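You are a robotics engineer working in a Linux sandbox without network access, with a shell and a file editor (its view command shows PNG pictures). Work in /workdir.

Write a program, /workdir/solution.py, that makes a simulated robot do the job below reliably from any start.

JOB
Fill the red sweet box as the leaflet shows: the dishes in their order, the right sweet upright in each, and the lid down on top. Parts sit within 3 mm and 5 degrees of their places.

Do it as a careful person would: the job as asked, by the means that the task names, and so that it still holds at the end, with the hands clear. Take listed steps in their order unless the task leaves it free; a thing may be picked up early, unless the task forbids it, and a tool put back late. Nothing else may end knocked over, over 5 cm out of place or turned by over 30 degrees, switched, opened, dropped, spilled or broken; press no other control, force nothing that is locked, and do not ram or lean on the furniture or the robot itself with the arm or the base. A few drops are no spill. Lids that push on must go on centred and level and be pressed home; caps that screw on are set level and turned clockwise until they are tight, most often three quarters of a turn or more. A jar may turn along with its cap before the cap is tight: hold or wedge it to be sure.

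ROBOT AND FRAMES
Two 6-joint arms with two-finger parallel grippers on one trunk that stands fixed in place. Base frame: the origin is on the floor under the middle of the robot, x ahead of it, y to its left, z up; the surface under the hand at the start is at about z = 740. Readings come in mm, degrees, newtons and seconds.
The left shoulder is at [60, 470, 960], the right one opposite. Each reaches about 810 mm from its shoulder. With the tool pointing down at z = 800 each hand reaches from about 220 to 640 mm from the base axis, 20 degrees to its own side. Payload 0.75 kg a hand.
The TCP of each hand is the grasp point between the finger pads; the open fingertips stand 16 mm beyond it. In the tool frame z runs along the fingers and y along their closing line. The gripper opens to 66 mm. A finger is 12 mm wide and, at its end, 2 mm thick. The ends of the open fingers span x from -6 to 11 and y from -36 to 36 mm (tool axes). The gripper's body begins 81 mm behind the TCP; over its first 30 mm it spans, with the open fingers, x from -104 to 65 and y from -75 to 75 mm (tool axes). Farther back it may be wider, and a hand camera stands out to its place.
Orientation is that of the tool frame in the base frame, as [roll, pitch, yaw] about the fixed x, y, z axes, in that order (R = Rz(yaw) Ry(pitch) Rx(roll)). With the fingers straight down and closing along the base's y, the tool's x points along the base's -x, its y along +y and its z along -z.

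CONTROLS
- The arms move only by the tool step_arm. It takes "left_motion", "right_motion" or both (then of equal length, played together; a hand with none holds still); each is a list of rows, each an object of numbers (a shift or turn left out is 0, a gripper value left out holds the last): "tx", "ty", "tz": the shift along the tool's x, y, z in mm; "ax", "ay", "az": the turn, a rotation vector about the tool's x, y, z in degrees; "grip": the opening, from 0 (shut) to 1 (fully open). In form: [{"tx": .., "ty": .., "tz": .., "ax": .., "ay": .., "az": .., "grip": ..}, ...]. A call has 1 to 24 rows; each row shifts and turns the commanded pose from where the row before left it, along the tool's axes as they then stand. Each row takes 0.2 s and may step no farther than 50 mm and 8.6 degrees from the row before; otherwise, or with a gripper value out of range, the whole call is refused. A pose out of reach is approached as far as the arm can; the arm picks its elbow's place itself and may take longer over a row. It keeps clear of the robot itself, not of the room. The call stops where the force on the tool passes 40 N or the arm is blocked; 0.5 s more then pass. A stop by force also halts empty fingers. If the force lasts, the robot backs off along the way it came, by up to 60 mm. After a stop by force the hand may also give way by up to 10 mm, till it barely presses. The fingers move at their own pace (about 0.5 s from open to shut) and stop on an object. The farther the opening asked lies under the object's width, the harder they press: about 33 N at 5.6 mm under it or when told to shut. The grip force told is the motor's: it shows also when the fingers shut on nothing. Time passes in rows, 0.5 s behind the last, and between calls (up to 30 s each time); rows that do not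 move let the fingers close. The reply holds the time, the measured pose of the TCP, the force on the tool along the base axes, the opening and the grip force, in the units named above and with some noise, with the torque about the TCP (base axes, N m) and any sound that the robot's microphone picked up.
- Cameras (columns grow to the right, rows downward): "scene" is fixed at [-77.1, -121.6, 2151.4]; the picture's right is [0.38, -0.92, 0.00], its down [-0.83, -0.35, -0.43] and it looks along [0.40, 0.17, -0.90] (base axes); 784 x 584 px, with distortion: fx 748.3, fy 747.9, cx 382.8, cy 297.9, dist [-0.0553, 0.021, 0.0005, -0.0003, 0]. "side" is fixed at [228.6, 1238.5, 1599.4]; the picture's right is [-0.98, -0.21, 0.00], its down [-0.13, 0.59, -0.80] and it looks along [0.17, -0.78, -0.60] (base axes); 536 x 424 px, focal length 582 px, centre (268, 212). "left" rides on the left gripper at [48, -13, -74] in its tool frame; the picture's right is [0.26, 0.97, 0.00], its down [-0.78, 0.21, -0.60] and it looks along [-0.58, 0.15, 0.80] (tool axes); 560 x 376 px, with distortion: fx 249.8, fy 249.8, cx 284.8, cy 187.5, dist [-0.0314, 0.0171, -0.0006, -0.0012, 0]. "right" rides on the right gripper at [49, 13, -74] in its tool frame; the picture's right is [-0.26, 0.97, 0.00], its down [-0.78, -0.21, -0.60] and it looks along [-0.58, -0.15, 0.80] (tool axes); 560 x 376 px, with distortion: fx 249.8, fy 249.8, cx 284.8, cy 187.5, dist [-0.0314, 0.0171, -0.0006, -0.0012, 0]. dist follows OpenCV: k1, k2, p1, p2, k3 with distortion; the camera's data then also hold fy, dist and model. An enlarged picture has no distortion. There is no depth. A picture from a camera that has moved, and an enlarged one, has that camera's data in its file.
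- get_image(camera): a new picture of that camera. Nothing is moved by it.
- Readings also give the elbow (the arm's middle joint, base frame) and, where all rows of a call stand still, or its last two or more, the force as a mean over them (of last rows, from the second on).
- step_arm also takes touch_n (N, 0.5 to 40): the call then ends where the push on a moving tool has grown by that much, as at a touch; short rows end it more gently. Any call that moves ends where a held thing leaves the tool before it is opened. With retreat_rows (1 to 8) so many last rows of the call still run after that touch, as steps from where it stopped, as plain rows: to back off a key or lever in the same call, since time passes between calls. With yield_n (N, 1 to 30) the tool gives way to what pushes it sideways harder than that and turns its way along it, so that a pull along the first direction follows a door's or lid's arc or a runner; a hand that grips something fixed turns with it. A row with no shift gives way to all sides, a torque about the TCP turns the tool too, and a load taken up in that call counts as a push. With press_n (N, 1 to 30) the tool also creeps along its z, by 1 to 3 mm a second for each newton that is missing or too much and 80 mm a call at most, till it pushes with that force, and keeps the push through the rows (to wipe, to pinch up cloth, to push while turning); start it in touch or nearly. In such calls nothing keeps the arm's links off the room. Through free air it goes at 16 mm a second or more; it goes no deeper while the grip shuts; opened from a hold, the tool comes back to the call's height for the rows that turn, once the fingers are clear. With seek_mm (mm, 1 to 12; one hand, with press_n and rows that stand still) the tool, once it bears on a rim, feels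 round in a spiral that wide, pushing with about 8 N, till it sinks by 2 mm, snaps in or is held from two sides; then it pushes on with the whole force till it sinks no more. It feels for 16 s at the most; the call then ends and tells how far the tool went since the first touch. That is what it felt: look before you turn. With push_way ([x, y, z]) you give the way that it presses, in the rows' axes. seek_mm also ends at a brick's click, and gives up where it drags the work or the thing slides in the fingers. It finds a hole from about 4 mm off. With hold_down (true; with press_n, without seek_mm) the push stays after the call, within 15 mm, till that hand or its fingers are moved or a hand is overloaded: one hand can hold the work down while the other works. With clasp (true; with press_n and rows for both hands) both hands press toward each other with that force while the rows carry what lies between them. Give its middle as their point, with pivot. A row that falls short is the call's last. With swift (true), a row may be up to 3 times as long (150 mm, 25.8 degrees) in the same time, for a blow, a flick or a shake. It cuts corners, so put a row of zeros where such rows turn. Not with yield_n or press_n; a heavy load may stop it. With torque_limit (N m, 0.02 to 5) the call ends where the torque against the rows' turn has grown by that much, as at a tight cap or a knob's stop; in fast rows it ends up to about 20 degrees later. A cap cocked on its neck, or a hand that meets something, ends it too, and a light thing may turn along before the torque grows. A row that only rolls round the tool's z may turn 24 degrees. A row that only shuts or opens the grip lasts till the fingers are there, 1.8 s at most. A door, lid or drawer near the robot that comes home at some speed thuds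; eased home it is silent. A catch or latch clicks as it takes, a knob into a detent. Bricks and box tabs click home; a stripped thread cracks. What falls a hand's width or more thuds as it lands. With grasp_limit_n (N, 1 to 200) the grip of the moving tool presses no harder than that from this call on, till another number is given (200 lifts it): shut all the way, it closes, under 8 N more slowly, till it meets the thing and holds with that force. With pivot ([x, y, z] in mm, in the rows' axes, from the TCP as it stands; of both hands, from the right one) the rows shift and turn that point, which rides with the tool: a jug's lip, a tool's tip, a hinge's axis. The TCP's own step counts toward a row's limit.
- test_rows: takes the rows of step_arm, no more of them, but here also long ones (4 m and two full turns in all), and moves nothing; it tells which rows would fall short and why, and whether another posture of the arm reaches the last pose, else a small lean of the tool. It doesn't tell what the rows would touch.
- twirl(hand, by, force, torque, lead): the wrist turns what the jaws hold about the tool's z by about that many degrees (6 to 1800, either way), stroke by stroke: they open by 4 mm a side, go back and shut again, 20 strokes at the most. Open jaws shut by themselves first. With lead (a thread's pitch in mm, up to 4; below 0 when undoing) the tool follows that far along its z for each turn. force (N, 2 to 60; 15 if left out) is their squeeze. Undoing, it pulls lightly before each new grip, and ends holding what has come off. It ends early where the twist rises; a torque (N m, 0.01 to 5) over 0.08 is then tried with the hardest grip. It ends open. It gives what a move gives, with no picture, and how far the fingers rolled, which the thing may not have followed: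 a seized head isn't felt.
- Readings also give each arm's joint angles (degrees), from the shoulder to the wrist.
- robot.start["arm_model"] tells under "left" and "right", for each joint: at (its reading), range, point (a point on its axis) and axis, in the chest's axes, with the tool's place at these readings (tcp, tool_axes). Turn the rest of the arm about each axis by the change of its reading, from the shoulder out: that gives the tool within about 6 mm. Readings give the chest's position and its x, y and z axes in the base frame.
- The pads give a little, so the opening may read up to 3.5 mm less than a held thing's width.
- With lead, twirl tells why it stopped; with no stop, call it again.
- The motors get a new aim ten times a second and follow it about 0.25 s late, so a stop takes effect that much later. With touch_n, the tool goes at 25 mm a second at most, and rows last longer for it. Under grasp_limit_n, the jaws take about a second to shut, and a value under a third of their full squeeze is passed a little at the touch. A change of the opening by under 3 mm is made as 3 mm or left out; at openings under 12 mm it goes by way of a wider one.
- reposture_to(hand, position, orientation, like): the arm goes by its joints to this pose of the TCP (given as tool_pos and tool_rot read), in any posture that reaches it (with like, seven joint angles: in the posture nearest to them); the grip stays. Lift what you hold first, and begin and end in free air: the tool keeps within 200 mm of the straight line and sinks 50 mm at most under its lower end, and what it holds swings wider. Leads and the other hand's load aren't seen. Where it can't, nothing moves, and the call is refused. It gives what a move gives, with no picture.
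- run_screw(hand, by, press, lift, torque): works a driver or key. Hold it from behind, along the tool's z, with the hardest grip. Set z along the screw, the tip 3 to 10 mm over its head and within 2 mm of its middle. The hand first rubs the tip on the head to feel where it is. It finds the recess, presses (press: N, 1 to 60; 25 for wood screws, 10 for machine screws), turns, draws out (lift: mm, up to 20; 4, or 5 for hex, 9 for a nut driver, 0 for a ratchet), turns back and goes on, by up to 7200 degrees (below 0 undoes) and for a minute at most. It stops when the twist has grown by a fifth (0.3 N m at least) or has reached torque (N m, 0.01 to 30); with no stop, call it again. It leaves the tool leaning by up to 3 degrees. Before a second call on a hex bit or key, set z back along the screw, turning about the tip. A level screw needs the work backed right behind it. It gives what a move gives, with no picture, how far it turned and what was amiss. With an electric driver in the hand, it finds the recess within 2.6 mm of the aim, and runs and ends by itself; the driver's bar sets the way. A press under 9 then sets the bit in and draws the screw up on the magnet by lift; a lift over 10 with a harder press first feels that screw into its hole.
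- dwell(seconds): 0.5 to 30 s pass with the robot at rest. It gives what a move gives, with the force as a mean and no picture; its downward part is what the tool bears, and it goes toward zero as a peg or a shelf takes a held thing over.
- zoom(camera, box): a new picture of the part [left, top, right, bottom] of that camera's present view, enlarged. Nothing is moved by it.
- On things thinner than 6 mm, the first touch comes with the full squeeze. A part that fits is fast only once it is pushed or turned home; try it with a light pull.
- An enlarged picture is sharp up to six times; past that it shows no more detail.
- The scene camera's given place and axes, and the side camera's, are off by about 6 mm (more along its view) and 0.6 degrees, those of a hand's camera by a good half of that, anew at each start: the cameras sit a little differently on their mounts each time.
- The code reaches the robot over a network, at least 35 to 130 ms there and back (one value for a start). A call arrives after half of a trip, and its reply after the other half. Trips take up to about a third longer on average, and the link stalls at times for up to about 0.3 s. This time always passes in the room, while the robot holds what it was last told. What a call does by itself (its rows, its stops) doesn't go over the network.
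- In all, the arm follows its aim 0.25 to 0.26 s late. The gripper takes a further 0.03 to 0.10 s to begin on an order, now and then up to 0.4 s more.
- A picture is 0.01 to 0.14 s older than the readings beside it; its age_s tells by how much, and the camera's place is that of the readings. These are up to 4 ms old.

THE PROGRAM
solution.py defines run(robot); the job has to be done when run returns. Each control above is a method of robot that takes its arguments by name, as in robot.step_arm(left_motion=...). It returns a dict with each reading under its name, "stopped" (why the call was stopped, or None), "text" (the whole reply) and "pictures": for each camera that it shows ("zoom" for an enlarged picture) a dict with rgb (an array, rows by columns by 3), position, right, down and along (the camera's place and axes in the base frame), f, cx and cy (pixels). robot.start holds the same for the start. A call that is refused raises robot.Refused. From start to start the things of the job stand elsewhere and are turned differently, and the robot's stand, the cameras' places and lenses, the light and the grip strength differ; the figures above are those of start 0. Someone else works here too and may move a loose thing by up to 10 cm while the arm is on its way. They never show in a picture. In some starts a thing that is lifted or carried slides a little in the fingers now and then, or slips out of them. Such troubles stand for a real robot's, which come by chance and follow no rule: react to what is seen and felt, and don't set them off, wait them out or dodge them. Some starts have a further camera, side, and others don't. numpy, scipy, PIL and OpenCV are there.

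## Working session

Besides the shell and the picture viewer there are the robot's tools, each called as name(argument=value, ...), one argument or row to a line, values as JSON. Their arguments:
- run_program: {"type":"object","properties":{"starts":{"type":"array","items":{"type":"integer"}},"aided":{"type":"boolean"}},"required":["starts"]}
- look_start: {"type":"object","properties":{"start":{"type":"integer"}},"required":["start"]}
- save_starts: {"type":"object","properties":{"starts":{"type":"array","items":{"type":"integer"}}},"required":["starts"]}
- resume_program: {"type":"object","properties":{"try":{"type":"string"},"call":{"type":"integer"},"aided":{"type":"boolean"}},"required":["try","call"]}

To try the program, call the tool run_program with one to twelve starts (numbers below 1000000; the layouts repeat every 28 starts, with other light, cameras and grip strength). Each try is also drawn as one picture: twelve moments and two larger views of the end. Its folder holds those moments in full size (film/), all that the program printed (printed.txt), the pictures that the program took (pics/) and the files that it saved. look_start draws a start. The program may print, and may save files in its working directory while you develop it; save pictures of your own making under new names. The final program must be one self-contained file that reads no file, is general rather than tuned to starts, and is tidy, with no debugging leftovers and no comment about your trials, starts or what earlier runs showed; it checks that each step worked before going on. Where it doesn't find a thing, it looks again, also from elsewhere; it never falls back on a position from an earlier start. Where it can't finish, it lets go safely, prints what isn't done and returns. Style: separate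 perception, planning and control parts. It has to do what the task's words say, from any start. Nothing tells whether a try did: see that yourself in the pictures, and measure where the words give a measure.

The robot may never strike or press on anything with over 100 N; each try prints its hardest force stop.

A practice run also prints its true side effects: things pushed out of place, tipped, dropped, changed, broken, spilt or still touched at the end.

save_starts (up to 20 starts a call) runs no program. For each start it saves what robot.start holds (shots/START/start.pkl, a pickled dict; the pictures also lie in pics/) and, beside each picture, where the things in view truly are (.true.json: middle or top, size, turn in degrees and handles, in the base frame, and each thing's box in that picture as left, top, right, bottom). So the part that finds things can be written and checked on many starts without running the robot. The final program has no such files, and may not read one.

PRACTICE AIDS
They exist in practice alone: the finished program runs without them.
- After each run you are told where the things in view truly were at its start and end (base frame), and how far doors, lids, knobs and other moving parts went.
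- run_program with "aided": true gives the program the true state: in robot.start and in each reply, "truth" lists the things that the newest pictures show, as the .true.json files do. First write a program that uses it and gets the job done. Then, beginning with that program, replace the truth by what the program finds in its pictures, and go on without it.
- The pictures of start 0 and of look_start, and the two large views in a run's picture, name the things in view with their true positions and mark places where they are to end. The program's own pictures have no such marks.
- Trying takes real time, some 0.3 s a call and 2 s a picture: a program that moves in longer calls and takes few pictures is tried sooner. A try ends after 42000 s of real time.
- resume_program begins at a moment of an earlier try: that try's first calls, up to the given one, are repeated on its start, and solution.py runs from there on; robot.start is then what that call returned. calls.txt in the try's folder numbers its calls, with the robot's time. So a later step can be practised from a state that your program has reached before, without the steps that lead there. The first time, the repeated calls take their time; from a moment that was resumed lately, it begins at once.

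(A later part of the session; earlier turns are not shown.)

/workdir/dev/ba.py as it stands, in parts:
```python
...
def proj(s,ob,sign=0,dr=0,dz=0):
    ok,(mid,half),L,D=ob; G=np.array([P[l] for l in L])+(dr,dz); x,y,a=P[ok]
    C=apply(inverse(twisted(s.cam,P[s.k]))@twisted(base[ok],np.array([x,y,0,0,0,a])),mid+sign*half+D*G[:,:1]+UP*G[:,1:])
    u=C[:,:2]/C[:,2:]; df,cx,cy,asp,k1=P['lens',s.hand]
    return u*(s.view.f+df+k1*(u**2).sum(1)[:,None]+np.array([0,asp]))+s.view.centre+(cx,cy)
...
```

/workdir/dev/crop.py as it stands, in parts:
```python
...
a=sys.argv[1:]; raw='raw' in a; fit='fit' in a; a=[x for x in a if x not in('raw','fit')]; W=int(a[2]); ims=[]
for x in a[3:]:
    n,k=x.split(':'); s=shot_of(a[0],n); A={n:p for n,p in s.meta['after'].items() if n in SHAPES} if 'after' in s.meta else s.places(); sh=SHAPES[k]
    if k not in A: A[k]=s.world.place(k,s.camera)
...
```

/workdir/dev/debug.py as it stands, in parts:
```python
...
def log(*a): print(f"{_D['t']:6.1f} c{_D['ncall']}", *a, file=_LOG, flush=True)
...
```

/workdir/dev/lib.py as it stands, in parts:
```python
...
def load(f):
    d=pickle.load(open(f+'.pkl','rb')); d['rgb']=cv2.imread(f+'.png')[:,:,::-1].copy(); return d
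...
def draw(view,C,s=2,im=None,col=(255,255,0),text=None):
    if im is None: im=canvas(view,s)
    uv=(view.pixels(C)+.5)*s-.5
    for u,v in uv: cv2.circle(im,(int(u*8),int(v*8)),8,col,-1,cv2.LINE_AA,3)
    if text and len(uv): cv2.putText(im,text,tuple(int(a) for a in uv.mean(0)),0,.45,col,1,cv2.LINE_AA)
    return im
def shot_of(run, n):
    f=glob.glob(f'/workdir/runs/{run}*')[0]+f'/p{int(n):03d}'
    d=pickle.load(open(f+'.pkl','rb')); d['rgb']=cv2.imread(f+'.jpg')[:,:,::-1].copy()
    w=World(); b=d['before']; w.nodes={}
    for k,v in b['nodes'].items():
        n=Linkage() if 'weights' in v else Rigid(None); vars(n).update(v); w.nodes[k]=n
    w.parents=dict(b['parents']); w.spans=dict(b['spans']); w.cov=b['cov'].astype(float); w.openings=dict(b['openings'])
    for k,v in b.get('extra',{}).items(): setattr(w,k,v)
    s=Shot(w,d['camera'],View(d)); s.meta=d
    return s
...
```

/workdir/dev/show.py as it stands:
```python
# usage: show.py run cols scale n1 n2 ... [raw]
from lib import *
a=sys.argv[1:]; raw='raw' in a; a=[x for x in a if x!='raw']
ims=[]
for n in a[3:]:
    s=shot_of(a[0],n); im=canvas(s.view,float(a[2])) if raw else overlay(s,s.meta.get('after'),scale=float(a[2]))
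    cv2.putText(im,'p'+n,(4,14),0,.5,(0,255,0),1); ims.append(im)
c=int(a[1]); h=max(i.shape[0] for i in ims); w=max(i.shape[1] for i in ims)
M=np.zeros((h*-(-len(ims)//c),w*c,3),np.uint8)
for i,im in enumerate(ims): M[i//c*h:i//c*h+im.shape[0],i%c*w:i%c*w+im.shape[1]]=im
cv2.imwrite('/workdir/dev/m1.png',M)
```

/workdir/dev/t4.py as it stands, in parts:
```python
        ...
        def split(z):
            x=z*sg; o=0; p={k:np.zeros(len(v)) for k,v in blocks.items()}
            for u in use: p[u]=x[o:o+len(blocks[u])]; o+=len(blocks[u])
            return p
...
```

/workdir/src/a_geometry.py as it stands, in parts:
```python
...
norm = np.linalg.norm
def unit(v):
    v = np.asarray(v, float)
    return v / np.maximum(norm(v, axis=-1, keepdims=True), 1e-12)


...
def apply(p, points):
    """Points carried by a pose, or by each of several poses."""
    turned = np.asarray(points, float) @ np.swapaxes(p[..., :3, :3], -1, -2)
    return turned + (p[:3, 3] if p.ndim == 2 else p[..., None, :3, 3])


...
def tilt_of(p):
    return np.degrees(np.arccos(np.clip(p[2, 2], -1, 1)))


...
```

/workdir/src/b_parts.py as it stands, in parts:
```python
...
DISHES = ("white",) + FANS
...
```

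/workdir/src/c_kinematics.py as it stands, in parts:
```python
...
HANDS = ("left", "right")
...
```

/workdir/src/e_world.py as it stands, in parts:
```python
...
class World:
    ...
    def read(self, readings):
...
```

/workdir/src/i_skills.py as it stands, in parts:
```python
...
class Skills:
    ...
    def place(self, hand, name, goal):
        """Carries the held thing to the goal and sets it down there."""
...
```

```bash
cd /workdir && cat > dev/lg.sh <<'EOF'
#!/bin/bash
# lg.sh run [from to]: summary, or all lines within a time window
f=$(ls -d /workdir/runs/$1* | head -1)/log.txt
if [ -z "$2" ]; then grep -E "PICK|PLACED|SLID|SURVEY|SETBACK|END|!!|Error|File" $f; else awk -v a=$2 -v b=$3 '$1+0>=a && $1+0<=b' $f; fi | sed -E "s/array//; s/ +/ /g; s/\.0([],])/\1/g; s/[()']//g" | uniq -f2 | cut -c1-200
EOF
chmod +x dev/lg.sh; dev/lg.sh 011_start12; dev/lg.sh 011_start3;  dev/lg.sh 011_start7
```

```text
 6.7 c21 SURVEY p016 missing []
 80.0 c52 SLIDE box left [-40.1 86.1 0. ] [506. 51.5 740. ] 52.0
 96.4 c64 SLID [465.8 134.3 740. ] 51.8
 96.4 c64 PICK white left tilt 0 cost 0.4 to box at [313.1 144.9 740. ] lean 0 TRUE [314, 143, 753] 0
 117.1 c83 PLACED white [-0.6, 0.1, 0.1, 0.3, 0.1], TRUE r=1.0 a=9.0 foot=[745, 771] tilt=0 yaw=1
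 117.1 c83 PICK green left tilt 0 cost 0.7 to box at [561.3 278.6 740.1] lean 0 TRUE [563, 276, 753] 0
 145.4 c104 PLACED green [ 0.4, -0.4, -0.4, 1.2, 0.4], TRUE r=61.8 a=-0.1 foot=[745, 771] tilt=0 yaw=1
 145.4 c104 PICK yellow left tilt 12 cost 1.1 to box at [301.7 279.3 740. ] lean 0 TRUE [304, 277, 753] 0
 177.9 c129 PLACED yellow [ 2.9, -1.6, 3.4, 1.8, -0.4], TRUE r=61.2 a=-2.3 foot=[745, 779] tilt=4 yaw=0
 177.9 c129 PICK yellow left tilt 0 cost 0.6 to box at [477.4 192.6 748.5] lean 2 TRUE [478, 192, 762] 4
 197.7 c150 PLACED yellow [ 0.7, 1.2, 2.3, 2.7, -0.1], TRUE r=61.7 a=0.6 foot=[745, 771] tilt=0 yaw=1
 197.7 c150 PICK yellow left tilt 0 cost 0.6 to box at [476. 196.2 747.3] lean 3 TRUE [476, 193, 758] 0
 215.7 c169 PLACED yellow [ 0.5, -1.7, -0.6, 2.1, -0.2], TRUE r=61.7 a=0.6 foot=[745, 771] tilt=0 yaw=0
 215.7 c169 PICK pink left tilt 12 cost 1.0 to box at [424. 420.4 740. ] lean 0 TRUE [427, 417, 753] 0
 223.6 c172 SETBACK pink is not where it was
 229.3 c189 SURVEY p085 missing []
 229.3 c189 PICK pink left tilt 12 cost 1.1 to box at [451.7 470. 740. ] lean 0 TRUE [455, 467, 753] 0
 274.3 c219 PLACED pink [-0.3, 0.6, 0.6, 0.7, 0.1], TRUE r=62.4 a=0.6 foot=[745, 771] tilt=0 yaw=1
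 274.3 c219 PICK white left tilt 0 cost 0.6 to box at [466.2 134.8 746.4] lean 4 TRUE [466, 131, 758] 0
 294.5 c236 PLACED white [-0.8, 2.5, 2.6, 3.7, -0.6], TRUE r=1.0 a=9.0 foot=[745, 771] tilt=0 yaw=0
 294.5 c236 PICK white left tilt 0 cost 0.5 to box at [464.5 134.8 747.7] lean 4 TRUE [466, 133, 758] 0
 311.8 c254 PLACED white [ 0.3, -1. , -0.5, 1.9, 0.2], TRUE r=0.0 a=-30.0 foot=[745, 771] tilt=0 yaw=0
 311.8 c254 PICK green left tilt 0 cost 0.4 to box at [418.5 171.5 746.8] lean 1 TRUE [417, 171, 758] 0
 327.5 c268 PLACED green [ 1.1, 0.4, 0.6, 1.1, -0.8], TRUE r=63.1 a=-1.5 foot=[745, 771] tilt=0 yaw=0
 327.5 c268 PICK purple left tilt 12 cost 1.6 to box at [539.3 489.1 739.9] lean 0 TRUE [542, 485, 753] 0
 361.0 c295 PLACED purple [-0. , 0.9, 2.1, 2.4, 0.4], TRUE r=61.8 a=-0.1 foot=[745, 771] tilt=0 yaw=0
 361.0 c295 PICK purple left tilt 12 cost 1.3 to box at [514.1 94.3 746.4] lean 2 TRUE [513, 93, 758] 0
 375.6 c309 PLACED purple [-0.7, 0.1, 0.5, 0.9, 0.1], TRUE r=62.0 a=1.2 foot=[745, 771] tilt=0 yaw=0
 375.6 c309 PICK orange left tilt 0 cost 0.7 to box at [425.1 292.6 740. ] lean 0 TRUE [427, 291, 753] 0
 401.9 c328 PLACED orange [ 0.2, -1.3, 2.4, 4.3, 1. ], TRUE r=62.6 a=0.7 foot=[745, 771] tilt=0 yaw=0
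 401.9 c328 PICK orange left tilt 0 cost 0.7 to box at [455.6 74.1 747.3] lean 4 TRUE [456, 70, 758] 0
 417.0 c344 PLACED orange [ 0. , -0.9, 0.9, 2.5, 0.5], TRUE r=61.7 a=0.6 foot=[745, 771] tilt=0 yaw=0
 417.0 c344 PICK blue left tilt 12 cost 0.9 to box at [350. 530.8 740.1] lean 0 TRUE [353, 528, 753] 0
 451.5 c374 PLACED blue [-0.2, 1.1, 2.5, 2.3, 0.1], TRUE r=61.5 a=-0.0 foot=[745, 771] tilt=0 yaw=0
 451.5 c374 PICK yellow left tilt 0 cost 1.0 to box at [472.6 192. 744.3] lean 1 TRUE [475, 192, 758] 0
 466.9 c388 PLACED yellow [ 1.3, -1.5, -2.6, 2.1, 0.1], TRUE r=62.6 a=-0.3 foot=[745, 771] tilt=0 yaw=-1
 466.9 c388 PICK blue left tilt 0 cost 0.6 to box at [406.8 109.6 747.4] lean 3 TRUE [409, 107, 758] 0
 486.3 c407 PLACED blue [ 1.3, 0.2, 0.4, 1.2, -0.3], TRUE r=63.0 a=-1.6 foot=[745, 771] tilt=0 yaw=0
 486.3 c407 PICK mooncake right tilt 20 cost 6.1 to [302. 84.] at [ 391. -223.5 755.7] lean 1 TRUE [389, -225, 755] 0
 517.5 c426 PLACED mooncake [ 0.5 0.1 -0. -0.2 0.2 0. ]
 517.5 c426 PICK mooncake left tilt 0 cost 1.2 to box at [302.5 84.1 749.5] lean 0 TRUE [304, 83, 750] 0
 545.5 c446 PLACED mooncake [-0.6, 1.3, 0. , 1. , -0. ], TRUE r=2.2 a=11.4 foot=[749, 768] tilt=0 yaw=5
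 545.5 c446 PICK green left tilt 0 cost 0.5 to box at [414.7 172.8 746.8] lean 0 TRUE [417, 170, 758] 0
 570.9 c472 PLACED green [ 2.7, -2.3, 2.5, 3.4, 0.5], TRUE r=61.6 a=-3.7 foot=[745, 779] tilt=4 yaw=0
 570.9 c472 PICK green left tilt 0 cost 0.8 to box at [418.6 171.7 747.3] lean 3 TRUE [420, 171, 762] 4
 592.4 c495 PLACED green [-0.4, 0.8, 0.7, 1.1, -0.2], TRUE r=62.4 a=-3.1 foot=[745, 780] tilt=5 yaw=0
 592.4 c495 PICK taro right tilt 20 cost 6.1 to [302. 84.] at [ 394.2 -452.1 749.5] lean 2 TRUE [391, -453, 749] 0
 625.3 c514 PLACED taro [ 0.3 1.1 0. -0. 0. -0. ]
 625.3 c514 PICK taro left tilt 0 cost 0.8 to box at [302.3 85.1 749. ] lean 0 TRUE [302, 84, 749] 0
 655.6 c537 PLACED taro [-0.1, -0.7, -0.1, 1.1, 0. ], TRUE r=62.6 a=-0.3 foot=[749, 767] tilt=0 yaw=-27
 655.6 c537 PICK tea left tilt 10 cost 1.7 to box at [350.2 -32.4 755.5] lean 1 TRUE [349, -34, 755] 0
 686.2 c564 PLACED tea [ 0.8, -0.6, -0. , 1.4, -0. ], TRUE r=62.8 a=0.5 foot=[749, 767] tilt=0 yaw=19
 686.2 c564 PICK green left tilt 0 cost 0.5 to box at [421.4 173.1 747.9] lean 3 TRUE [421, 170, 762] 5
 711.0 c587 PLACED green [-2.3, -0.2, 3.2, 2.1, -0.2], TRUE r=62.6 a=-0.5 foot=[745, 771] tilt=0 yaw=-1
 711.0 c587 PICK green left tilt 0 cost 0.5 to box at [418.8 169.1 744.4] lean 2 TRUE [419, 168, 758] 0
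 732.9 c610 PLACED green [-0. , 0.5, 2.4, 2.2, 0.8], TRUE r=62.5 a=-0.8 foot=[745, 771] tilt=0 yaw=0
 732.9 c610 PICK green left tilt 0 cost 0.5 to box at [419.2 172.8 744. ] lean 1 TRUE [419, 169, 758] 0
 753.0 c631 PLACED green [ 0.5, -1.7, 0.8, 2.8, 0.9], TRUE r=61.8 a=-0.1 foot=[745, 771] tilt=0 yaw=0
 753.0 c631 PICK sesame right tilt 28 cost 4.6 to box at [ 561.7 -461.2 751. ] lean 1 TRUE [558, -463, 753] 0
 806.4 c676 PLACED sesame [ 0.2, -0.3, 3. , 1.8, -0. ], TRUE r=63.9 a=-0.9 foot=[749, 775] tilt=0 yaw=19
 806.4 c676 PICK foil left tilt 0 cost 1.1 to box at [319.8 17.3 755. ] lean 2 TRUE [320, 16, 756] 0
 842.9 c705 PLACED foil [ 0.4, -0.9, 0.7, 1.7, -0. ], TRUE r=62.0 a=1.2 foot=[749, 769] tilt=0 yaw=6
 842.9 c705 PICK peach left tilt 20 cost 4.9 to box at [341.6 -98.9 755.9] lean 1 TRUE [341, -100, 760] 0
 880.7 c736 PLACED peach [ 2.5, 0.3, -0.9, 0.9, -0. ], TRUE r=62.0 a=1.2 foot=[749, 777] tilt=0 yaw=9
 880.7 c736 PICK peach left tilt 0 cost 7.5 to box at [517.9 93.5 758.6] lean 0 TRUE [517, 91, 763] 0
 920.6 c768 PLACED peach [-0.9, -0.9, -0.3, 1.2, 0. ], TRUE r=63.1 a=-1.5 foot=[749, 777] tilt=0 yaw=9
 920.6 c768 PICK almond right tilt 28 cost 2.8 to box at [ 413.5 -148.4 753. ] lean 14 TRUE [412, -150, 752] 15
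 968.8 c809 PLACED almond [-0.1, -0.7, 0.7, 3. , 0. ], TRUE r=64.0 a=-0.9 foot=[749, 766] tilt=0 yaw=2
 968.8 c809 PICK orange left tilt 12 cost 1.6 to box at [455.7 69.7 745.3] lean 1 TRUE [458, 66, 758] 0
 993.4 c827 PLACED orange [-0.4, 1.9, -0.2, 0.9, -0.4], TRUE r=62.6 a=0.7 foot=[745, 771] tilt=0 yaw=0
 993.4 c827 PICK almond left tilt -10 cost 2.4 to box at [456.3 64.4 757. ] lean 7 TRUE [456, 63, 757] 0
1004.3 c834 SETBACK almond is not between the fingers
1022.5 c852 PLACED almond [ 1.8, 1.7, -0.2, 1.1, 0. ], TRUE r=59.8 a=-0.6 foot=[749, 766] tilt=0 yaw=-3
1022.5 c852 PICK orange left tilt 12 cost 1.7 to box at [460. 66.1 742.8] lean 2 TRUE [459, 66, 758] 0
1032.0 c859 SETBACK orange cannot be set down as it is held
1053.6 c873 PLACED orange [-0. -1.1 0. 0. -0. -0.9]
1053.6 c873 PICK orange left tilt 12 cost 2.4 to box at [536. 406.9 740. ] lean 0 TRUE [538, 403, 753] 0
1082.7 c896 PLACED orange [ 0.9, -0.3, -1.1, 2.1, 0.1], TRUE r=61.8 a=-0.3 foot=[745, 771] tilt=0 yaw=0
1082.7 c896 PICK lid right tilt 46 cost 4.8 to box at [ 584.7 -235. 740.1] lean 0 TRUE [582, -239, 770] 0
1128.8 c938 PLACED lid [ 1.7, 1.6, -0.3, 0.6, 0.2], TRUE r=1.0 a=-21.0 foot=[749, 810] tilt=0 yaw=-1
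1128.8 c938 SETBACK there is no way to move pink
1163.7 c940 END real 1121 cpu 147
 6.7 c21 SURVEY p016 missing []
 77.4 c52 SLIDE box left [-46. 46. 0.] [568.4 111.5 740. ] 34.5
 99.0 c64 SLID [525.1 152.3 740. ] 33.7
 99.0 c64 PICK white left tilt 0 cost 0.5 to box at [373.7 192.6 740.1] lean 0 TRUE [379, 190, 753] 0
 120.2 c83 PLACED white [-1. , -0.9, -0.4, 1.8, 1.5], TRUE r=1.0 a=-4.0 foot=[745, 771] tilt=0 yaw=1
 120.2 c83 PICK green left tilt 34 cost 3.7 to box at [713.9 348.7 740. ] lean 0 TRUE [720, 347, 753] 0
 160.9 c105 PLACED green [ 0.7, -1.8, 0. , 2.8, -0.1], TRUE r=61.3 a=-0.3 foot=[745, 771] tilt=0 yaw=0
 160.9 c105 PICK yellow left tilt 0 cost 1.5 to box at [425.1 286.8 740. ] lean 0 TRUE [430, 285, 753] 0
 189.0 c126 PLACED yellow [-0.3, 0.2, -0.5, 1. , 0.2], TRUE r=62.2 a=0.3 foot=[745, 771] tilt=0 yaw=0
 189.0 c126 PICK pink left tilt -12 cost 2.7 to box at [507.3 472.7 739.9] lean 0 TRUE [513, 470, 753] 0
 198.5 c134 SETBACK pink cannot be set down as it is held
 215.6 c147 PLACED pink [ 0.6 0.2 0. -0. -0. 0.9]
 215.6 c147 PICK pink left tilt -12 cost 2.5 to box at [536.6 426.2 740. ] lean 0 TRUE [541, 424, 753] 0
 242.1 c171 PLACED pink [ 0.4, -0.5, -0. , 0.7, 0.7], TRUE r=62.1 a=-0.3 foot=[745, 771] tilt=0 yaw=1
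 242.1 c171 PICK purple left tilt 0 cost 5.6 to [488. 468.] at [626.8 536.9 740. ] lean 0 TRUE [630, 535, 753] 0
 266.9 c189 PLACED purple [-0. -1.8 0. 0. -0. -0.3]
 266.9 c189 PICK purple left tilt 24 cost 1.4 to box at [488. 466.2 740. ] lean 0 TRUE [492, 463, 753] 0
 293.2 c211 PLACED purple [-0.1, 0.3, 0.6, 0.8, -0.2], TRUE r=61.9 a=0.5 foot=[745, 771] tilt=0 yaw=0
 293.2 c211 PICK orange left tilt 0 cost 1.1 to box at [580.8 312.7 740. ] lean 0 TRUE [585, 311, 753] 0
 321.1 c231 PLACED orange [ 0.7, 0.1, 0.5, 0.2, -0. ], TRUE r=62.2 a=-1.8 foot=[745, 771] tilt=0 yaw=0
 321.1 c231 SLIDE box left [-8.3 94.6 0. ] [526.5 152.7 740. ] 33.6
 344.8 c243 SLID [512. 241.6 739.9] 32.1
 344.8 c243 PICK blue left tilt 0 cost 0.7 to box at [394.1 385.3 740.1] lean 0 TRUE [399, 382, 753] 0
 372.9 c267 PLACED blue [-0.6, -2.3, -0.7, 5.1, -0.2], TRUE r=62.0 a=-0.2 foot=[745, 771] tilt=0 yaw=0
 372.9 c267 PICK blue left tilt 12 cost 3.1 to box at [452.2 238.7 744.2] lean 5 TRUE [454, 237, 758] 0
 401.0 c297 PLACED blue [-0.1, -5.6, 6.3, 0.5, -0.4], TRUE r=57.0 a=0.0 foot=[750, 777] tilt=1 yaw=0
 401.0 c297 PICK blue left tilt 0 cost 0.5 to box at [457.9 238.3 751.1] lean 1 TRUE [463, 236, 763] 1
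 424.9 c321 PLACED blue [ 2.1, 0.8, 3.6, 1.6, -0.9], TRUE r=62.1 a=1.7 foot=[745, 771] tilt=0 yaw=0
 424.9 c321 SETBACK there is no way to move white
 430.6 c323 END real 418 cpu 51
 6.7 c21 SURVEY p016 missing []
 79.6 c52 PICK white left tilt 12 cost 0.9 to box at [393.7 192.5 740. ] lean 0 TRUE [397, 194, 753] 0
 104.1 c72 PLACED white [-0.2, 0.1, -0.1, 0.3, 0.7], TRUE r=0.0 a=-30.0 foot=[745, 771] tilt=0 yaw=1
 104.1 c72 PICK green left tilt 0 cost 1.0 to box at [601.7 406. 740. ] lean 0 TRUE [606, 407, 753] 0
 130.9 c91 PLACED green [0.5, 0.3, 0.5, 0.6, 0.6], TRUE r=62.7 a=-1.1 foot=[745, 771] tilt=0 yaw=0
 130.9 c91 PICK yellow left tilt -12 cost 2.1 to box at [355.5 297.1 740. ] lean 0 TRUE [360, 299, 753] 0
 159.5 c115 PLACED yellow [ 0.4, 0.5, 0.1, 0.6, -0.1], TRUE r=62.2 a=-0.7 foot=[745, 771] tilt=0 yaw=0
 159.5 c115 PICK pink left tilt 34 cost 4.4 to box at [475. 560.5 740. ] lean 0 TRUE [480, 561, 753] 0
 199.8 c140 PLACED pink [ 6.9, 5.3, 0.8, 4.2, -1.3], TRUE r=64.1 a=-7.7 foot=[751, 782] tilt=5 yaw=-3
 199.8 c140 PICK pink left tilt 34 cost 5.2 to box at [631. 134.3 745.9] lean 4 TRUE [631, 134, 766] 5
 224.7 c164 PLACED pink [ 5.1, 4.4, 1.2, 2.8, -0.4], TRUE r=63.0 a=-6.8 foot=[751, 782] tilt=5 yaw=-2
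 224.7 c164 PICK pink left tilt 34 cost 5.1 to box at [630.1 136.3 746.2] lean 3 TRUE [631, 135, 766] 5
 245.6 c186 PLACED pink [ 2.9, 3.3, -5.6, 0.9, -2.1], TRUE r=64.0 a=-4.1 foot=[745, 782] tilt=12 yaw=-2
 245.6 c186 PICK pink left tilt 34 cost 5.9 to box at [628.9 138.9 739.4] lean 1 TRUE [632, 138, 763] 12
 257.9 c198 SETBACK pink cannot be set down as it is held
 261.0 c200 SETBACK there is no place for pink
 269.8 c207 END real 278 cpu 42
```

```bash
cd /workdir && dev/lg.sh 011_start12 160 178;  dev/lg.sh 011_start7 175 200; dev/lg.sh 011_start12 401 402;  dev/lg.sh 011_start3 372 373
```

```text
 165.4 c117 p053 l box75 yellow91 orange82
 165.4 c117 held yellow vs plan [ 0.2 0.6 -0.2 1. -0.1 0.2] open 2.1
 166.9 c118 line z 72.7 miss [ 0.4 -1. -0.9 0.1 0. -0.4] F [0.3, -0.3, 1]
 168.3 c119 line z 49.7 miss [-0.5 -1. -1.1 0.2 0.5 -0.5] F [-1.9, 1.5, 0.2]
 169.0 c120 line z 49.7 miss [ 0.5 -0.2 -1.4 0.1 -0.1 0.1] F [3.1, -3.1, -1.8]
 169.0 c121 p054 l box95 yellow91
 169.0 c121 held yellow vs plan [-0.1 -0.1 -0.4 1.4 -0.2 0.1] open 2.1
 170.0 c122 line z 49.7 miss [ 0.4 -0.3 -2.1 0.2 0.1 0.3] F [3.6, -3.3, -1.7]
 170.0 c123 p055 l box97 yellow99
 170.0 c123 held yellow vs plan [-0.7 -1.6 -0.6 -0.1 -1. -0.2] open 2.1
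 171.3 c124 line z 49.1 miss [-0.4 -1.1 0.2 -0.2 -0.2 0. ] F [-2.1, 2.4, 0.7]
 172.9 c125 line z 35.1 miss [ 1.8 -1.4 4.9 -0.2 -0.2 -0.1] F [-5.5, 2.7, 7]
 174.8 c126 grip 13.0 {grasp_limit_n: 200} -> 13.2 0.0
 176.3 c127 line z 70.0 miss [ 3.4 -1.2 0.9 0. -0.4 0.1] F [3, -1.4, -1.8]
 177.9 c128 line z 95.2 miss [-0.5 0.6 -1.4 0.2 0.3 0.2] F [0.1, 0.9, -2.3]
 177.9 c129 p056 l box79 yellow89 green98 orange74 white93 board95 foil97
 177.9 c129 PLACED yellow [ 2.9, -1.6, 3.4, 1.8, -0.4], TRUE r=61.2 a=-2.3 foot=[745, 779] tilt=4 yaw=0
 177.9 c129 PICK yellow left tilt 0 cost 0.6 to box at [477.4 192.6 748.5] lean 2 TRUE [478, 192, 762] 4
 187.2 c128 p056 l box86 pink89 lid99 leaflet99
 187.2 c128 held pink vs plan [-5. -2.8 1.5 -2.6 -5.6 -2. ] open 2.0
 188.9 c129 line z 73.1 miss [ 0.8 -1.3 1.3 -0.3 0.2 0. ] F [-0.2, -0.3, 0.2]
 190.5 c130 line z 50.1 miss [-0.9 -0.1 0.4 -0.2 0.1 -0. ] F [0.5, 0, 1.3]
 190.5 c131 p057 l box81 pink90 yellow84 lid99
 190.5 c131 held pink vs plan [-5.5 -2.6 0.6 -2.2 -8.7 -2.3] open 2.0
 191.9 c132 line z 50.1 miss [-2. 1.1 -4.5 0.1 0.3 0. ] F [3.1, -2.3, -2.3]
 192.8 c133 line z 50.1 miss [ 0.3 -0.4 0.2 -0.2 0. 0.2] F [0, -0.6, -2.5]
 192.8 c134 p058 l box82 pink88 yellow95 lid99 leaflet99
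 192.8 c134 held pink vs plan [ -5.5 -2.4 0.1 -2. -10.2 -2.7] open 2.0
 194.1 c135 line z 49.8 miss [-0.4 -1. -0.6 -0.2 0.1 -0.1] F [3.3, -2.5, -2.3]
 195.7 c136 line z 35.8 miss [ 2.5 -2.4 5.9 -0.3 -0.6 -0.4] F [-2.1, 2.4, 5]
 196.7 c137 grip 13.0 {grasp_limit_n: 200} -> 13.0 0.1
 198.2 c138 line z 69.4 miss [ 0.4 -2. 2.1 -0. -0. -0.5] F [2.4, -2.5, -2.3]
 199.8 c139 line z 89.1 miss [-0.3 -0.2 2.2 0. -0.3 -0.1] F [2.2, -2.3, -0.9]
 199.8 c140 p059 l box85 lid96 pink88 yellow89 green88 white91 leaflet99
 199.8 c140 PLACED pink [ 6.9, 5.3, 0.8, 4.2, -1.3], TRUE r=64.1 a=-7.7 foot=[751, 782] tilt=5 yaw=-3
 199.8 c140 PICK pink left tilt 34 cost 5.2 to box at [631. 134.3 745.9] lean 4 TRUE [631, 134, 766] 5
 401.9 c327 line z 88.9 miss [ 1. -0.9 -1.1 -0.2 -0.1 0. ] F [0.2, 0.6, -1.9]
 401.9 c328 p126 l box89 orange86 purple92 board93 foil87 tea97 peach93 almond84 mooncake99
 401.9 c328 PLACED orange [ 0.2, -1.3, 2.4, 4.3, 1. ], TRUE r=62.6 a=0.7 foot=[745, 771] tilt=0 yaw=0
 401.9 c328 PICK orange left tilt 0 cost 0.7 to box at [455.6 74.1 747.3] lean 4 TRUE [456, 70, 758] 0
 372.9 c266 line z 88.1 miss [-0.2 0.2 0.5 0.3 -0.1 -0.3] F [0.2, -0.7, -2]
 372.9 c267 p093 l box81 blue88 green82 orange96 yellow95 pink96 white98 board99 foil98 mooncake91 tea99 peach88
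 372.9 c267 PLACED blue [-0.6, -2.3, -0.7, 5.1, -0.2], TRUE r=62.0 a=-0.2 foot=[745, 771] tilt=0 yaw=0
 372.9 c267 PICK blue left tilt 12 cost 3.1 to box at [452.2 238.7 744.2] lean 5 TRUE [454, 237, 758] 0
```

```bash
cd /workdir/dev && python - <<'EOF'
s=open('show.py').read()
s=s.replace("    s=shot_of(a[0],n);","    run=a[0]\n    if '/' in n: run,n=a[0]+'_start'+n.split('/')[0],n.split('/')[1]\n    s=shot_of(run,n);")
open('show.py','w').write(s)
s=open('crop.py').read()
s=s.replace("n,k=x.split(':'); s=shot_of(a[0],n);","n,k=x.split(':'); s=shot_of(a[0]+'_start'+n.split('/')[0],n.split('/')[1]) if '/' in n else shot_of(a[0],n);")
open('crop.py','w').write(s)
s=open('lib.py').read()
s=s.replace("glob.glob(f'/workdir/runs/{run}*')[0]","sorted(glob.glob(f'/workdir/runs/{run}*'))[0]").replace("8,col,-1,cv2.LINE_AA,3)","11,col,-1,cv2.LINE_AA,3)")
open('lib.py','w').write(s)
EOF
python show.py 011 2 1.4 12/54 12/55 7/58 7/59 12/126 3/93
```

```text
(no output)
```

View /workdir/dev/m1.png

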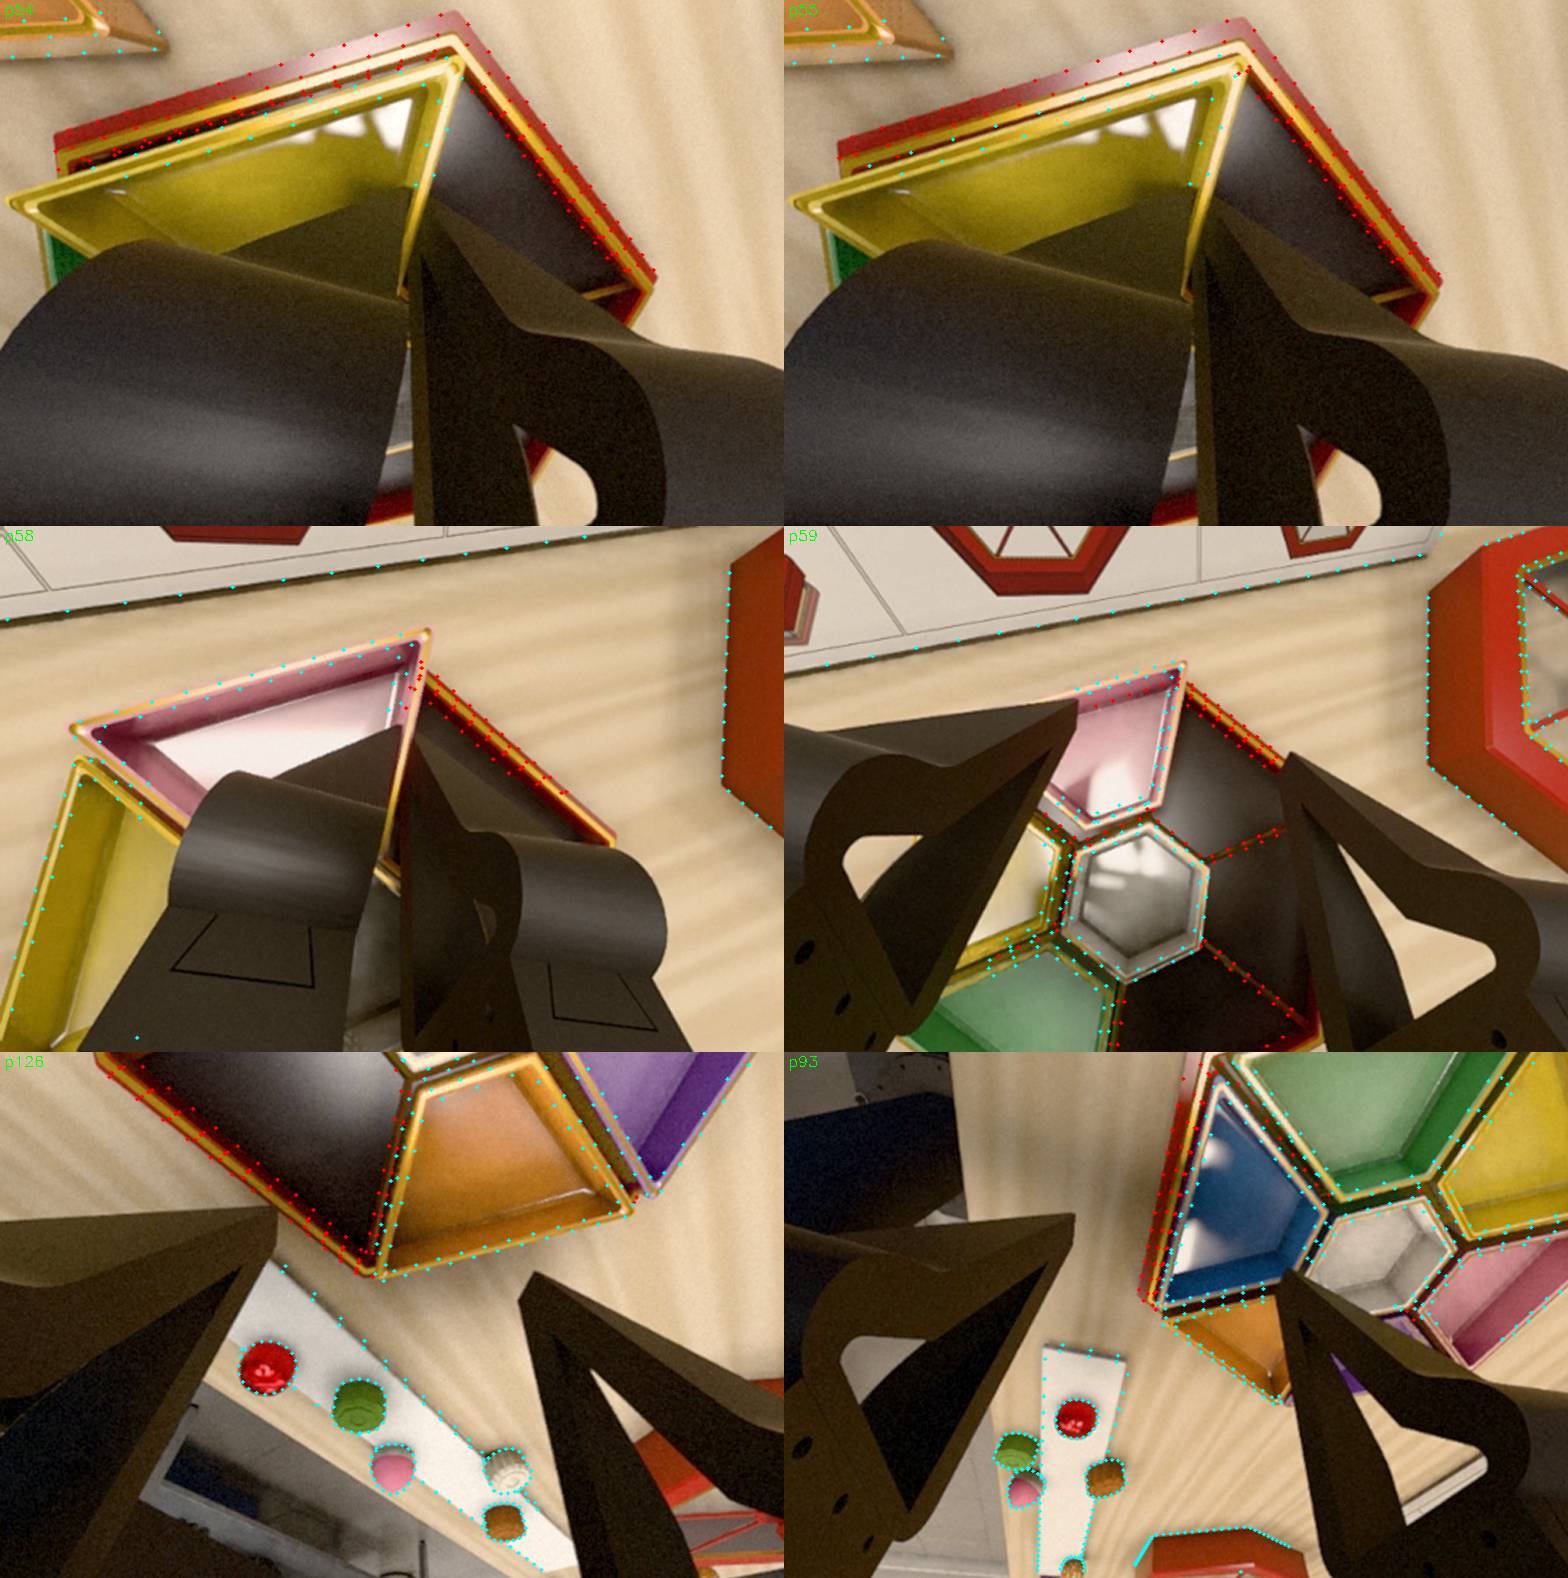

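```bash
cd /workdir/dev && cat > t22.py <<'EOF'
import sys; sys.argv=['x','008','1']
exec(open('ba.py').read().split("print(len(shots)")[0])
St=collections.defaultdict(list)
for s in shots:
    for ob in s.obs:
        ok=ob[0]; p=proj(s,ob); a,b=proj(s,ob,-1),proj(s,ob,1); nrm=unit(b-a)[:,::-1]*(-1,1)
        def col(q): return cv2.remap(s.view.smooth,(q[:,None]+np.linspace(-.4,.4,7)[:,None]*(b-a)[:,None]).astype(np.float32),None,cv2.INTER_LINEAR,borderMode=1).mean(1)
        st=np.log(col(p+.7*nrm)/col(p-.7*nrm))
        for l,d in zip(ob[2],st): St[(l[0][:3],float(l[1]),float(l[2]),'in' if ok[4]==758 else '')].append(d)
for k in sorted(St):
    d=np.array(St[k])
    if len(d)>35: print(k,len(d),'lum+ %.2f red+ %.2f gold+ %.2f'%((d.sum(1)>0).mean(),(d[:,0]>0).mean(),(d[:,0]-d[:,2]>0).mean()),'contrast',np.percentile(norm(d,axis=1),(20,50)))
EOF
python t22.py
cat > t23.py <<'EOF'
from lib import *
for run in sys.argv[1:]:
  for f in sorted(glob.glob(f'/workdir/runs/{run}*/p???.pkl')):
    d=pickle.load(open(f,'rb')); b=d['before']
    held=[k for k in DISHES if k in b['nodes'] and b['parents'][k] in HANDS]
    if not held or 'after' not in d or d['camera']=='scene': continue
    s=shot_of(run,f[-7:-4]); k=held[0]; W=s.world.place(s.camera)@d['after'][k]; t=d['truth'][k]
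    off=np.array(d['truth']['box']['centre'])-apply(s.world.place('box'),(0,0,8))
    print(f[-7:-4],k[:3],'e',(apply(W,(0,0,12.8))+off-t['centre']).round(0),'tilt',round(tilt_of(W)),t['tilt'],end=' | ')
EOF
python t23.py 011_start7 | sed 's/  */ /g; s/\.//g'; python -c "
from lib import *
print(shot_of('011_start7',58).meta['truth']['pink'])"
```

```text
('box', 0.0, 11.0, '') 123 lum+ 0.46 red+ 0.49 gold+ 0.50 contrast [0.35 0.57]
('box', 1.6, 8.4, '') 1118 lum+ 0.52 red+ 0.51 gold+ 0.50 contrast [0.25 0.4 ]
('box', 29.4, 8.4, '') 188 lum+ 0.56 red+ 0.73 gold+ 0.96 contrast [0.23 0.35]
('box', 31.0, 11.0, '') 49 lum+ 0.63 red+ 0.63 gold+ 0.67 contrast [0.38 0.48]
('box', 32.6, 8.4, '') 295 lum+ 0.36 red+ 0.22 gold+ 0.07 contrast [0.29 0.45]
('box', 92.1, 15.0, '') 1012 lum+ 0.95 red+ 0.96 gold+ 0.71 contrast [0.45 0.7 ]
('box', 92.3, 4.5, '') 795 lum+ 0.65 red+ 0.94 gold+ 0.99 contrast [0.15 0.2 ]
('box', 93.0, 16.0, '') 1051 lum+ 1.00 red+ 1.00 gold+ 0.23 contrast [0.51 0.75]
('box', 95.2, 16.0, '') 201 lum+ 0.98 red+ 0.94 gold+ 0.00 contrast [0.4 0.5]
('box', 96.3, 15.0, '') 939 lum+ 0.37 red+ 0.31 gold+ 0.31 contrast [0.34 0.5 ]
('box', 101.0, 0.0, '') 189 lum+ 0.96 red+ 0.89 gold+ 0.04 contrast [0.39 0.51]
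('box', 101.2, 8.8, '') 861 lum+ 0.81 red+ 0.74 gold+ 0.10 contrast [0.27 0.61]
('fan', 0.0, 25.0, '') 1445 lum+ 0.54 red+ 0.48 gold+ 0.47 contrast [0.15 0.27]
('fan', 0.0, 25.0, 'in') 676 lum+ 0.17 red+ 0.19 gold+ 0.54 contrast [0.4  0.69]
('fan', 0.2, 1.5, '') 616 lum+ 0.40 red+ 0.32 gold+ 0.35 contrast [0.11 0.18]
('fan', 0.2, 1.5, 'in') 56 lum+ 0.14 red+ 0.16 gold+ 0.41 contrast [0.2  0.33]
('fan', 1.5, 0.0, '') 210 lum+ 0.99 red+ 0.95 gold+ 0.21 contrast [0.35 0.5 ]
('fan', 3.2, 25.0, '') 1369 lum+ 0.87 red+ 0.84 gold+ 0.52 contrast [0.17 0.43]
('fan', 3.2, 25.0, 'in') 639 lum+ 0.96 red+ 0.97 gold+ 0.59 contrast [0.3  0.53]
('lid', 1.8, 35.9, '') 58 lum+ 0.41 red+ 0.59 gold+ 0.59 contrast [0.53 0.83]
('lid', 1.8, 37.4, '') 80 lum+ 0.53 red+ 0.51 gold+ 0.44 contrast [0.3 0.7]
('lid', 1.9, 35.9, '') 64 lum+ 0.52 red+ 0.44 gold+ 0.50 contrast [0.38 0.68]
('lid', 1.9, 37.4, '') 39 lum+ 0.38 red+ 0.49 gold+ 0.51 contrast [0.32 0.72]
('lid', 78.0, 37.9, '') 154 lum+ 0.51 red+ 0.81 gold+ 0.93 contrast [0.29 0.37]
('lid', 81.3, 37.9, '') 152 lum+ 0.00 red+ 0.34 gold+ 1.00 contrast [0.41 0.55]
('lid', 99.0, 37.9, '') 38 lum+ 1.00 red+ 1.00 gold+ 0.00 contrast [0.96 0.99]
('lid', 101.0, 0.0, '') 116 lum+ 1.00 red+ 1.00 gold+ 0.00 contrast [0.72 0.88]
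('lid', 101.0, 35.6, '') 73 lum+ 1.00 red+ 0.97 gold+ 0.00 contrast [0.68 0.82]
('whi', 0.0, 25.0, '') 72 lum+ 0.22 red+ 0.28 gold+ 0.76 contrast [0.11 0.21]
('whi', 0.0, 25.0, 'in') 398 lum+ 0.00 red+ 0.00 gold+ 0.69 contrast [0.74 0.9 ]
('whi', 0.2, 1.5, 'in') 82 lum+ 0.30 red+ 0.39 gold+ 0.73 contrast [0.14 0.26]
('whi', 3.2, 25.0, '') 55 lum+ 0.65 red+ 0.69 gold+ 0.95 contrast [0.1  0.22]
('whi', 3.2, 25.0, 'in') 308 lum+ 0.87 red+ 0.94 gold+ 0.88 contrast [0.12 0.24]
037 whi e [ 1 -2 -3] tilt 1 0 | 038 whi e [-1 1 -1] tilt 1 1 | 039 whi e [ 0 0 -1] tilt 1 1 | 043 gre e [-0 1 1] tilt 1 0 | 044 gre e [-2 -1 1] tilt 1 1 | 045 gre e [-1 -0 0] tilt 1 1 | 049 yel e [-2 -4 -4] tilt 1 0 | 050 yel e [-0 -4 -3] tilt 1 0 | 051 yel e [ 1 -4 -4] tilt 0 1 | 055 pin e [-0 4 -3] tilt 5 1 | 056 pin e [ 1 5 -4] tilt 1 5 | 057 pin e [ 3 6 -2] tilt 3 6 | 058 pin e [ 2 5 -3] tilt 1 9 | 062 pin e [ 0 2 -3] tilt 6 7 | 063 pin e [-1 2 -2] tilt 5 1 | 064 pin e [-1 3 -0] tilt 5 5 | 065 pin e [ 0 2 -0] tilt 2 9 | 069 pin e [ 2 3 -3] tilt 3 5 | 070 pin e [ 1 3 -2] tilt 2 7 | 071 pin e [ 0 2 -1] tilt 3 8 | 072 pin e [-0 2 -0] tilt 2 11 | 076 pin e [-1 6 -7] tilt 2 13 | {'name': 'pink fan dish', 'centre': [627.0, 136.0, 776.0], 'size': [100.0, 58.0, 26.0], 'yaw': -87.0, 'tilt': 9, 'foot_top_z': [757.0, 795.0]}
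```

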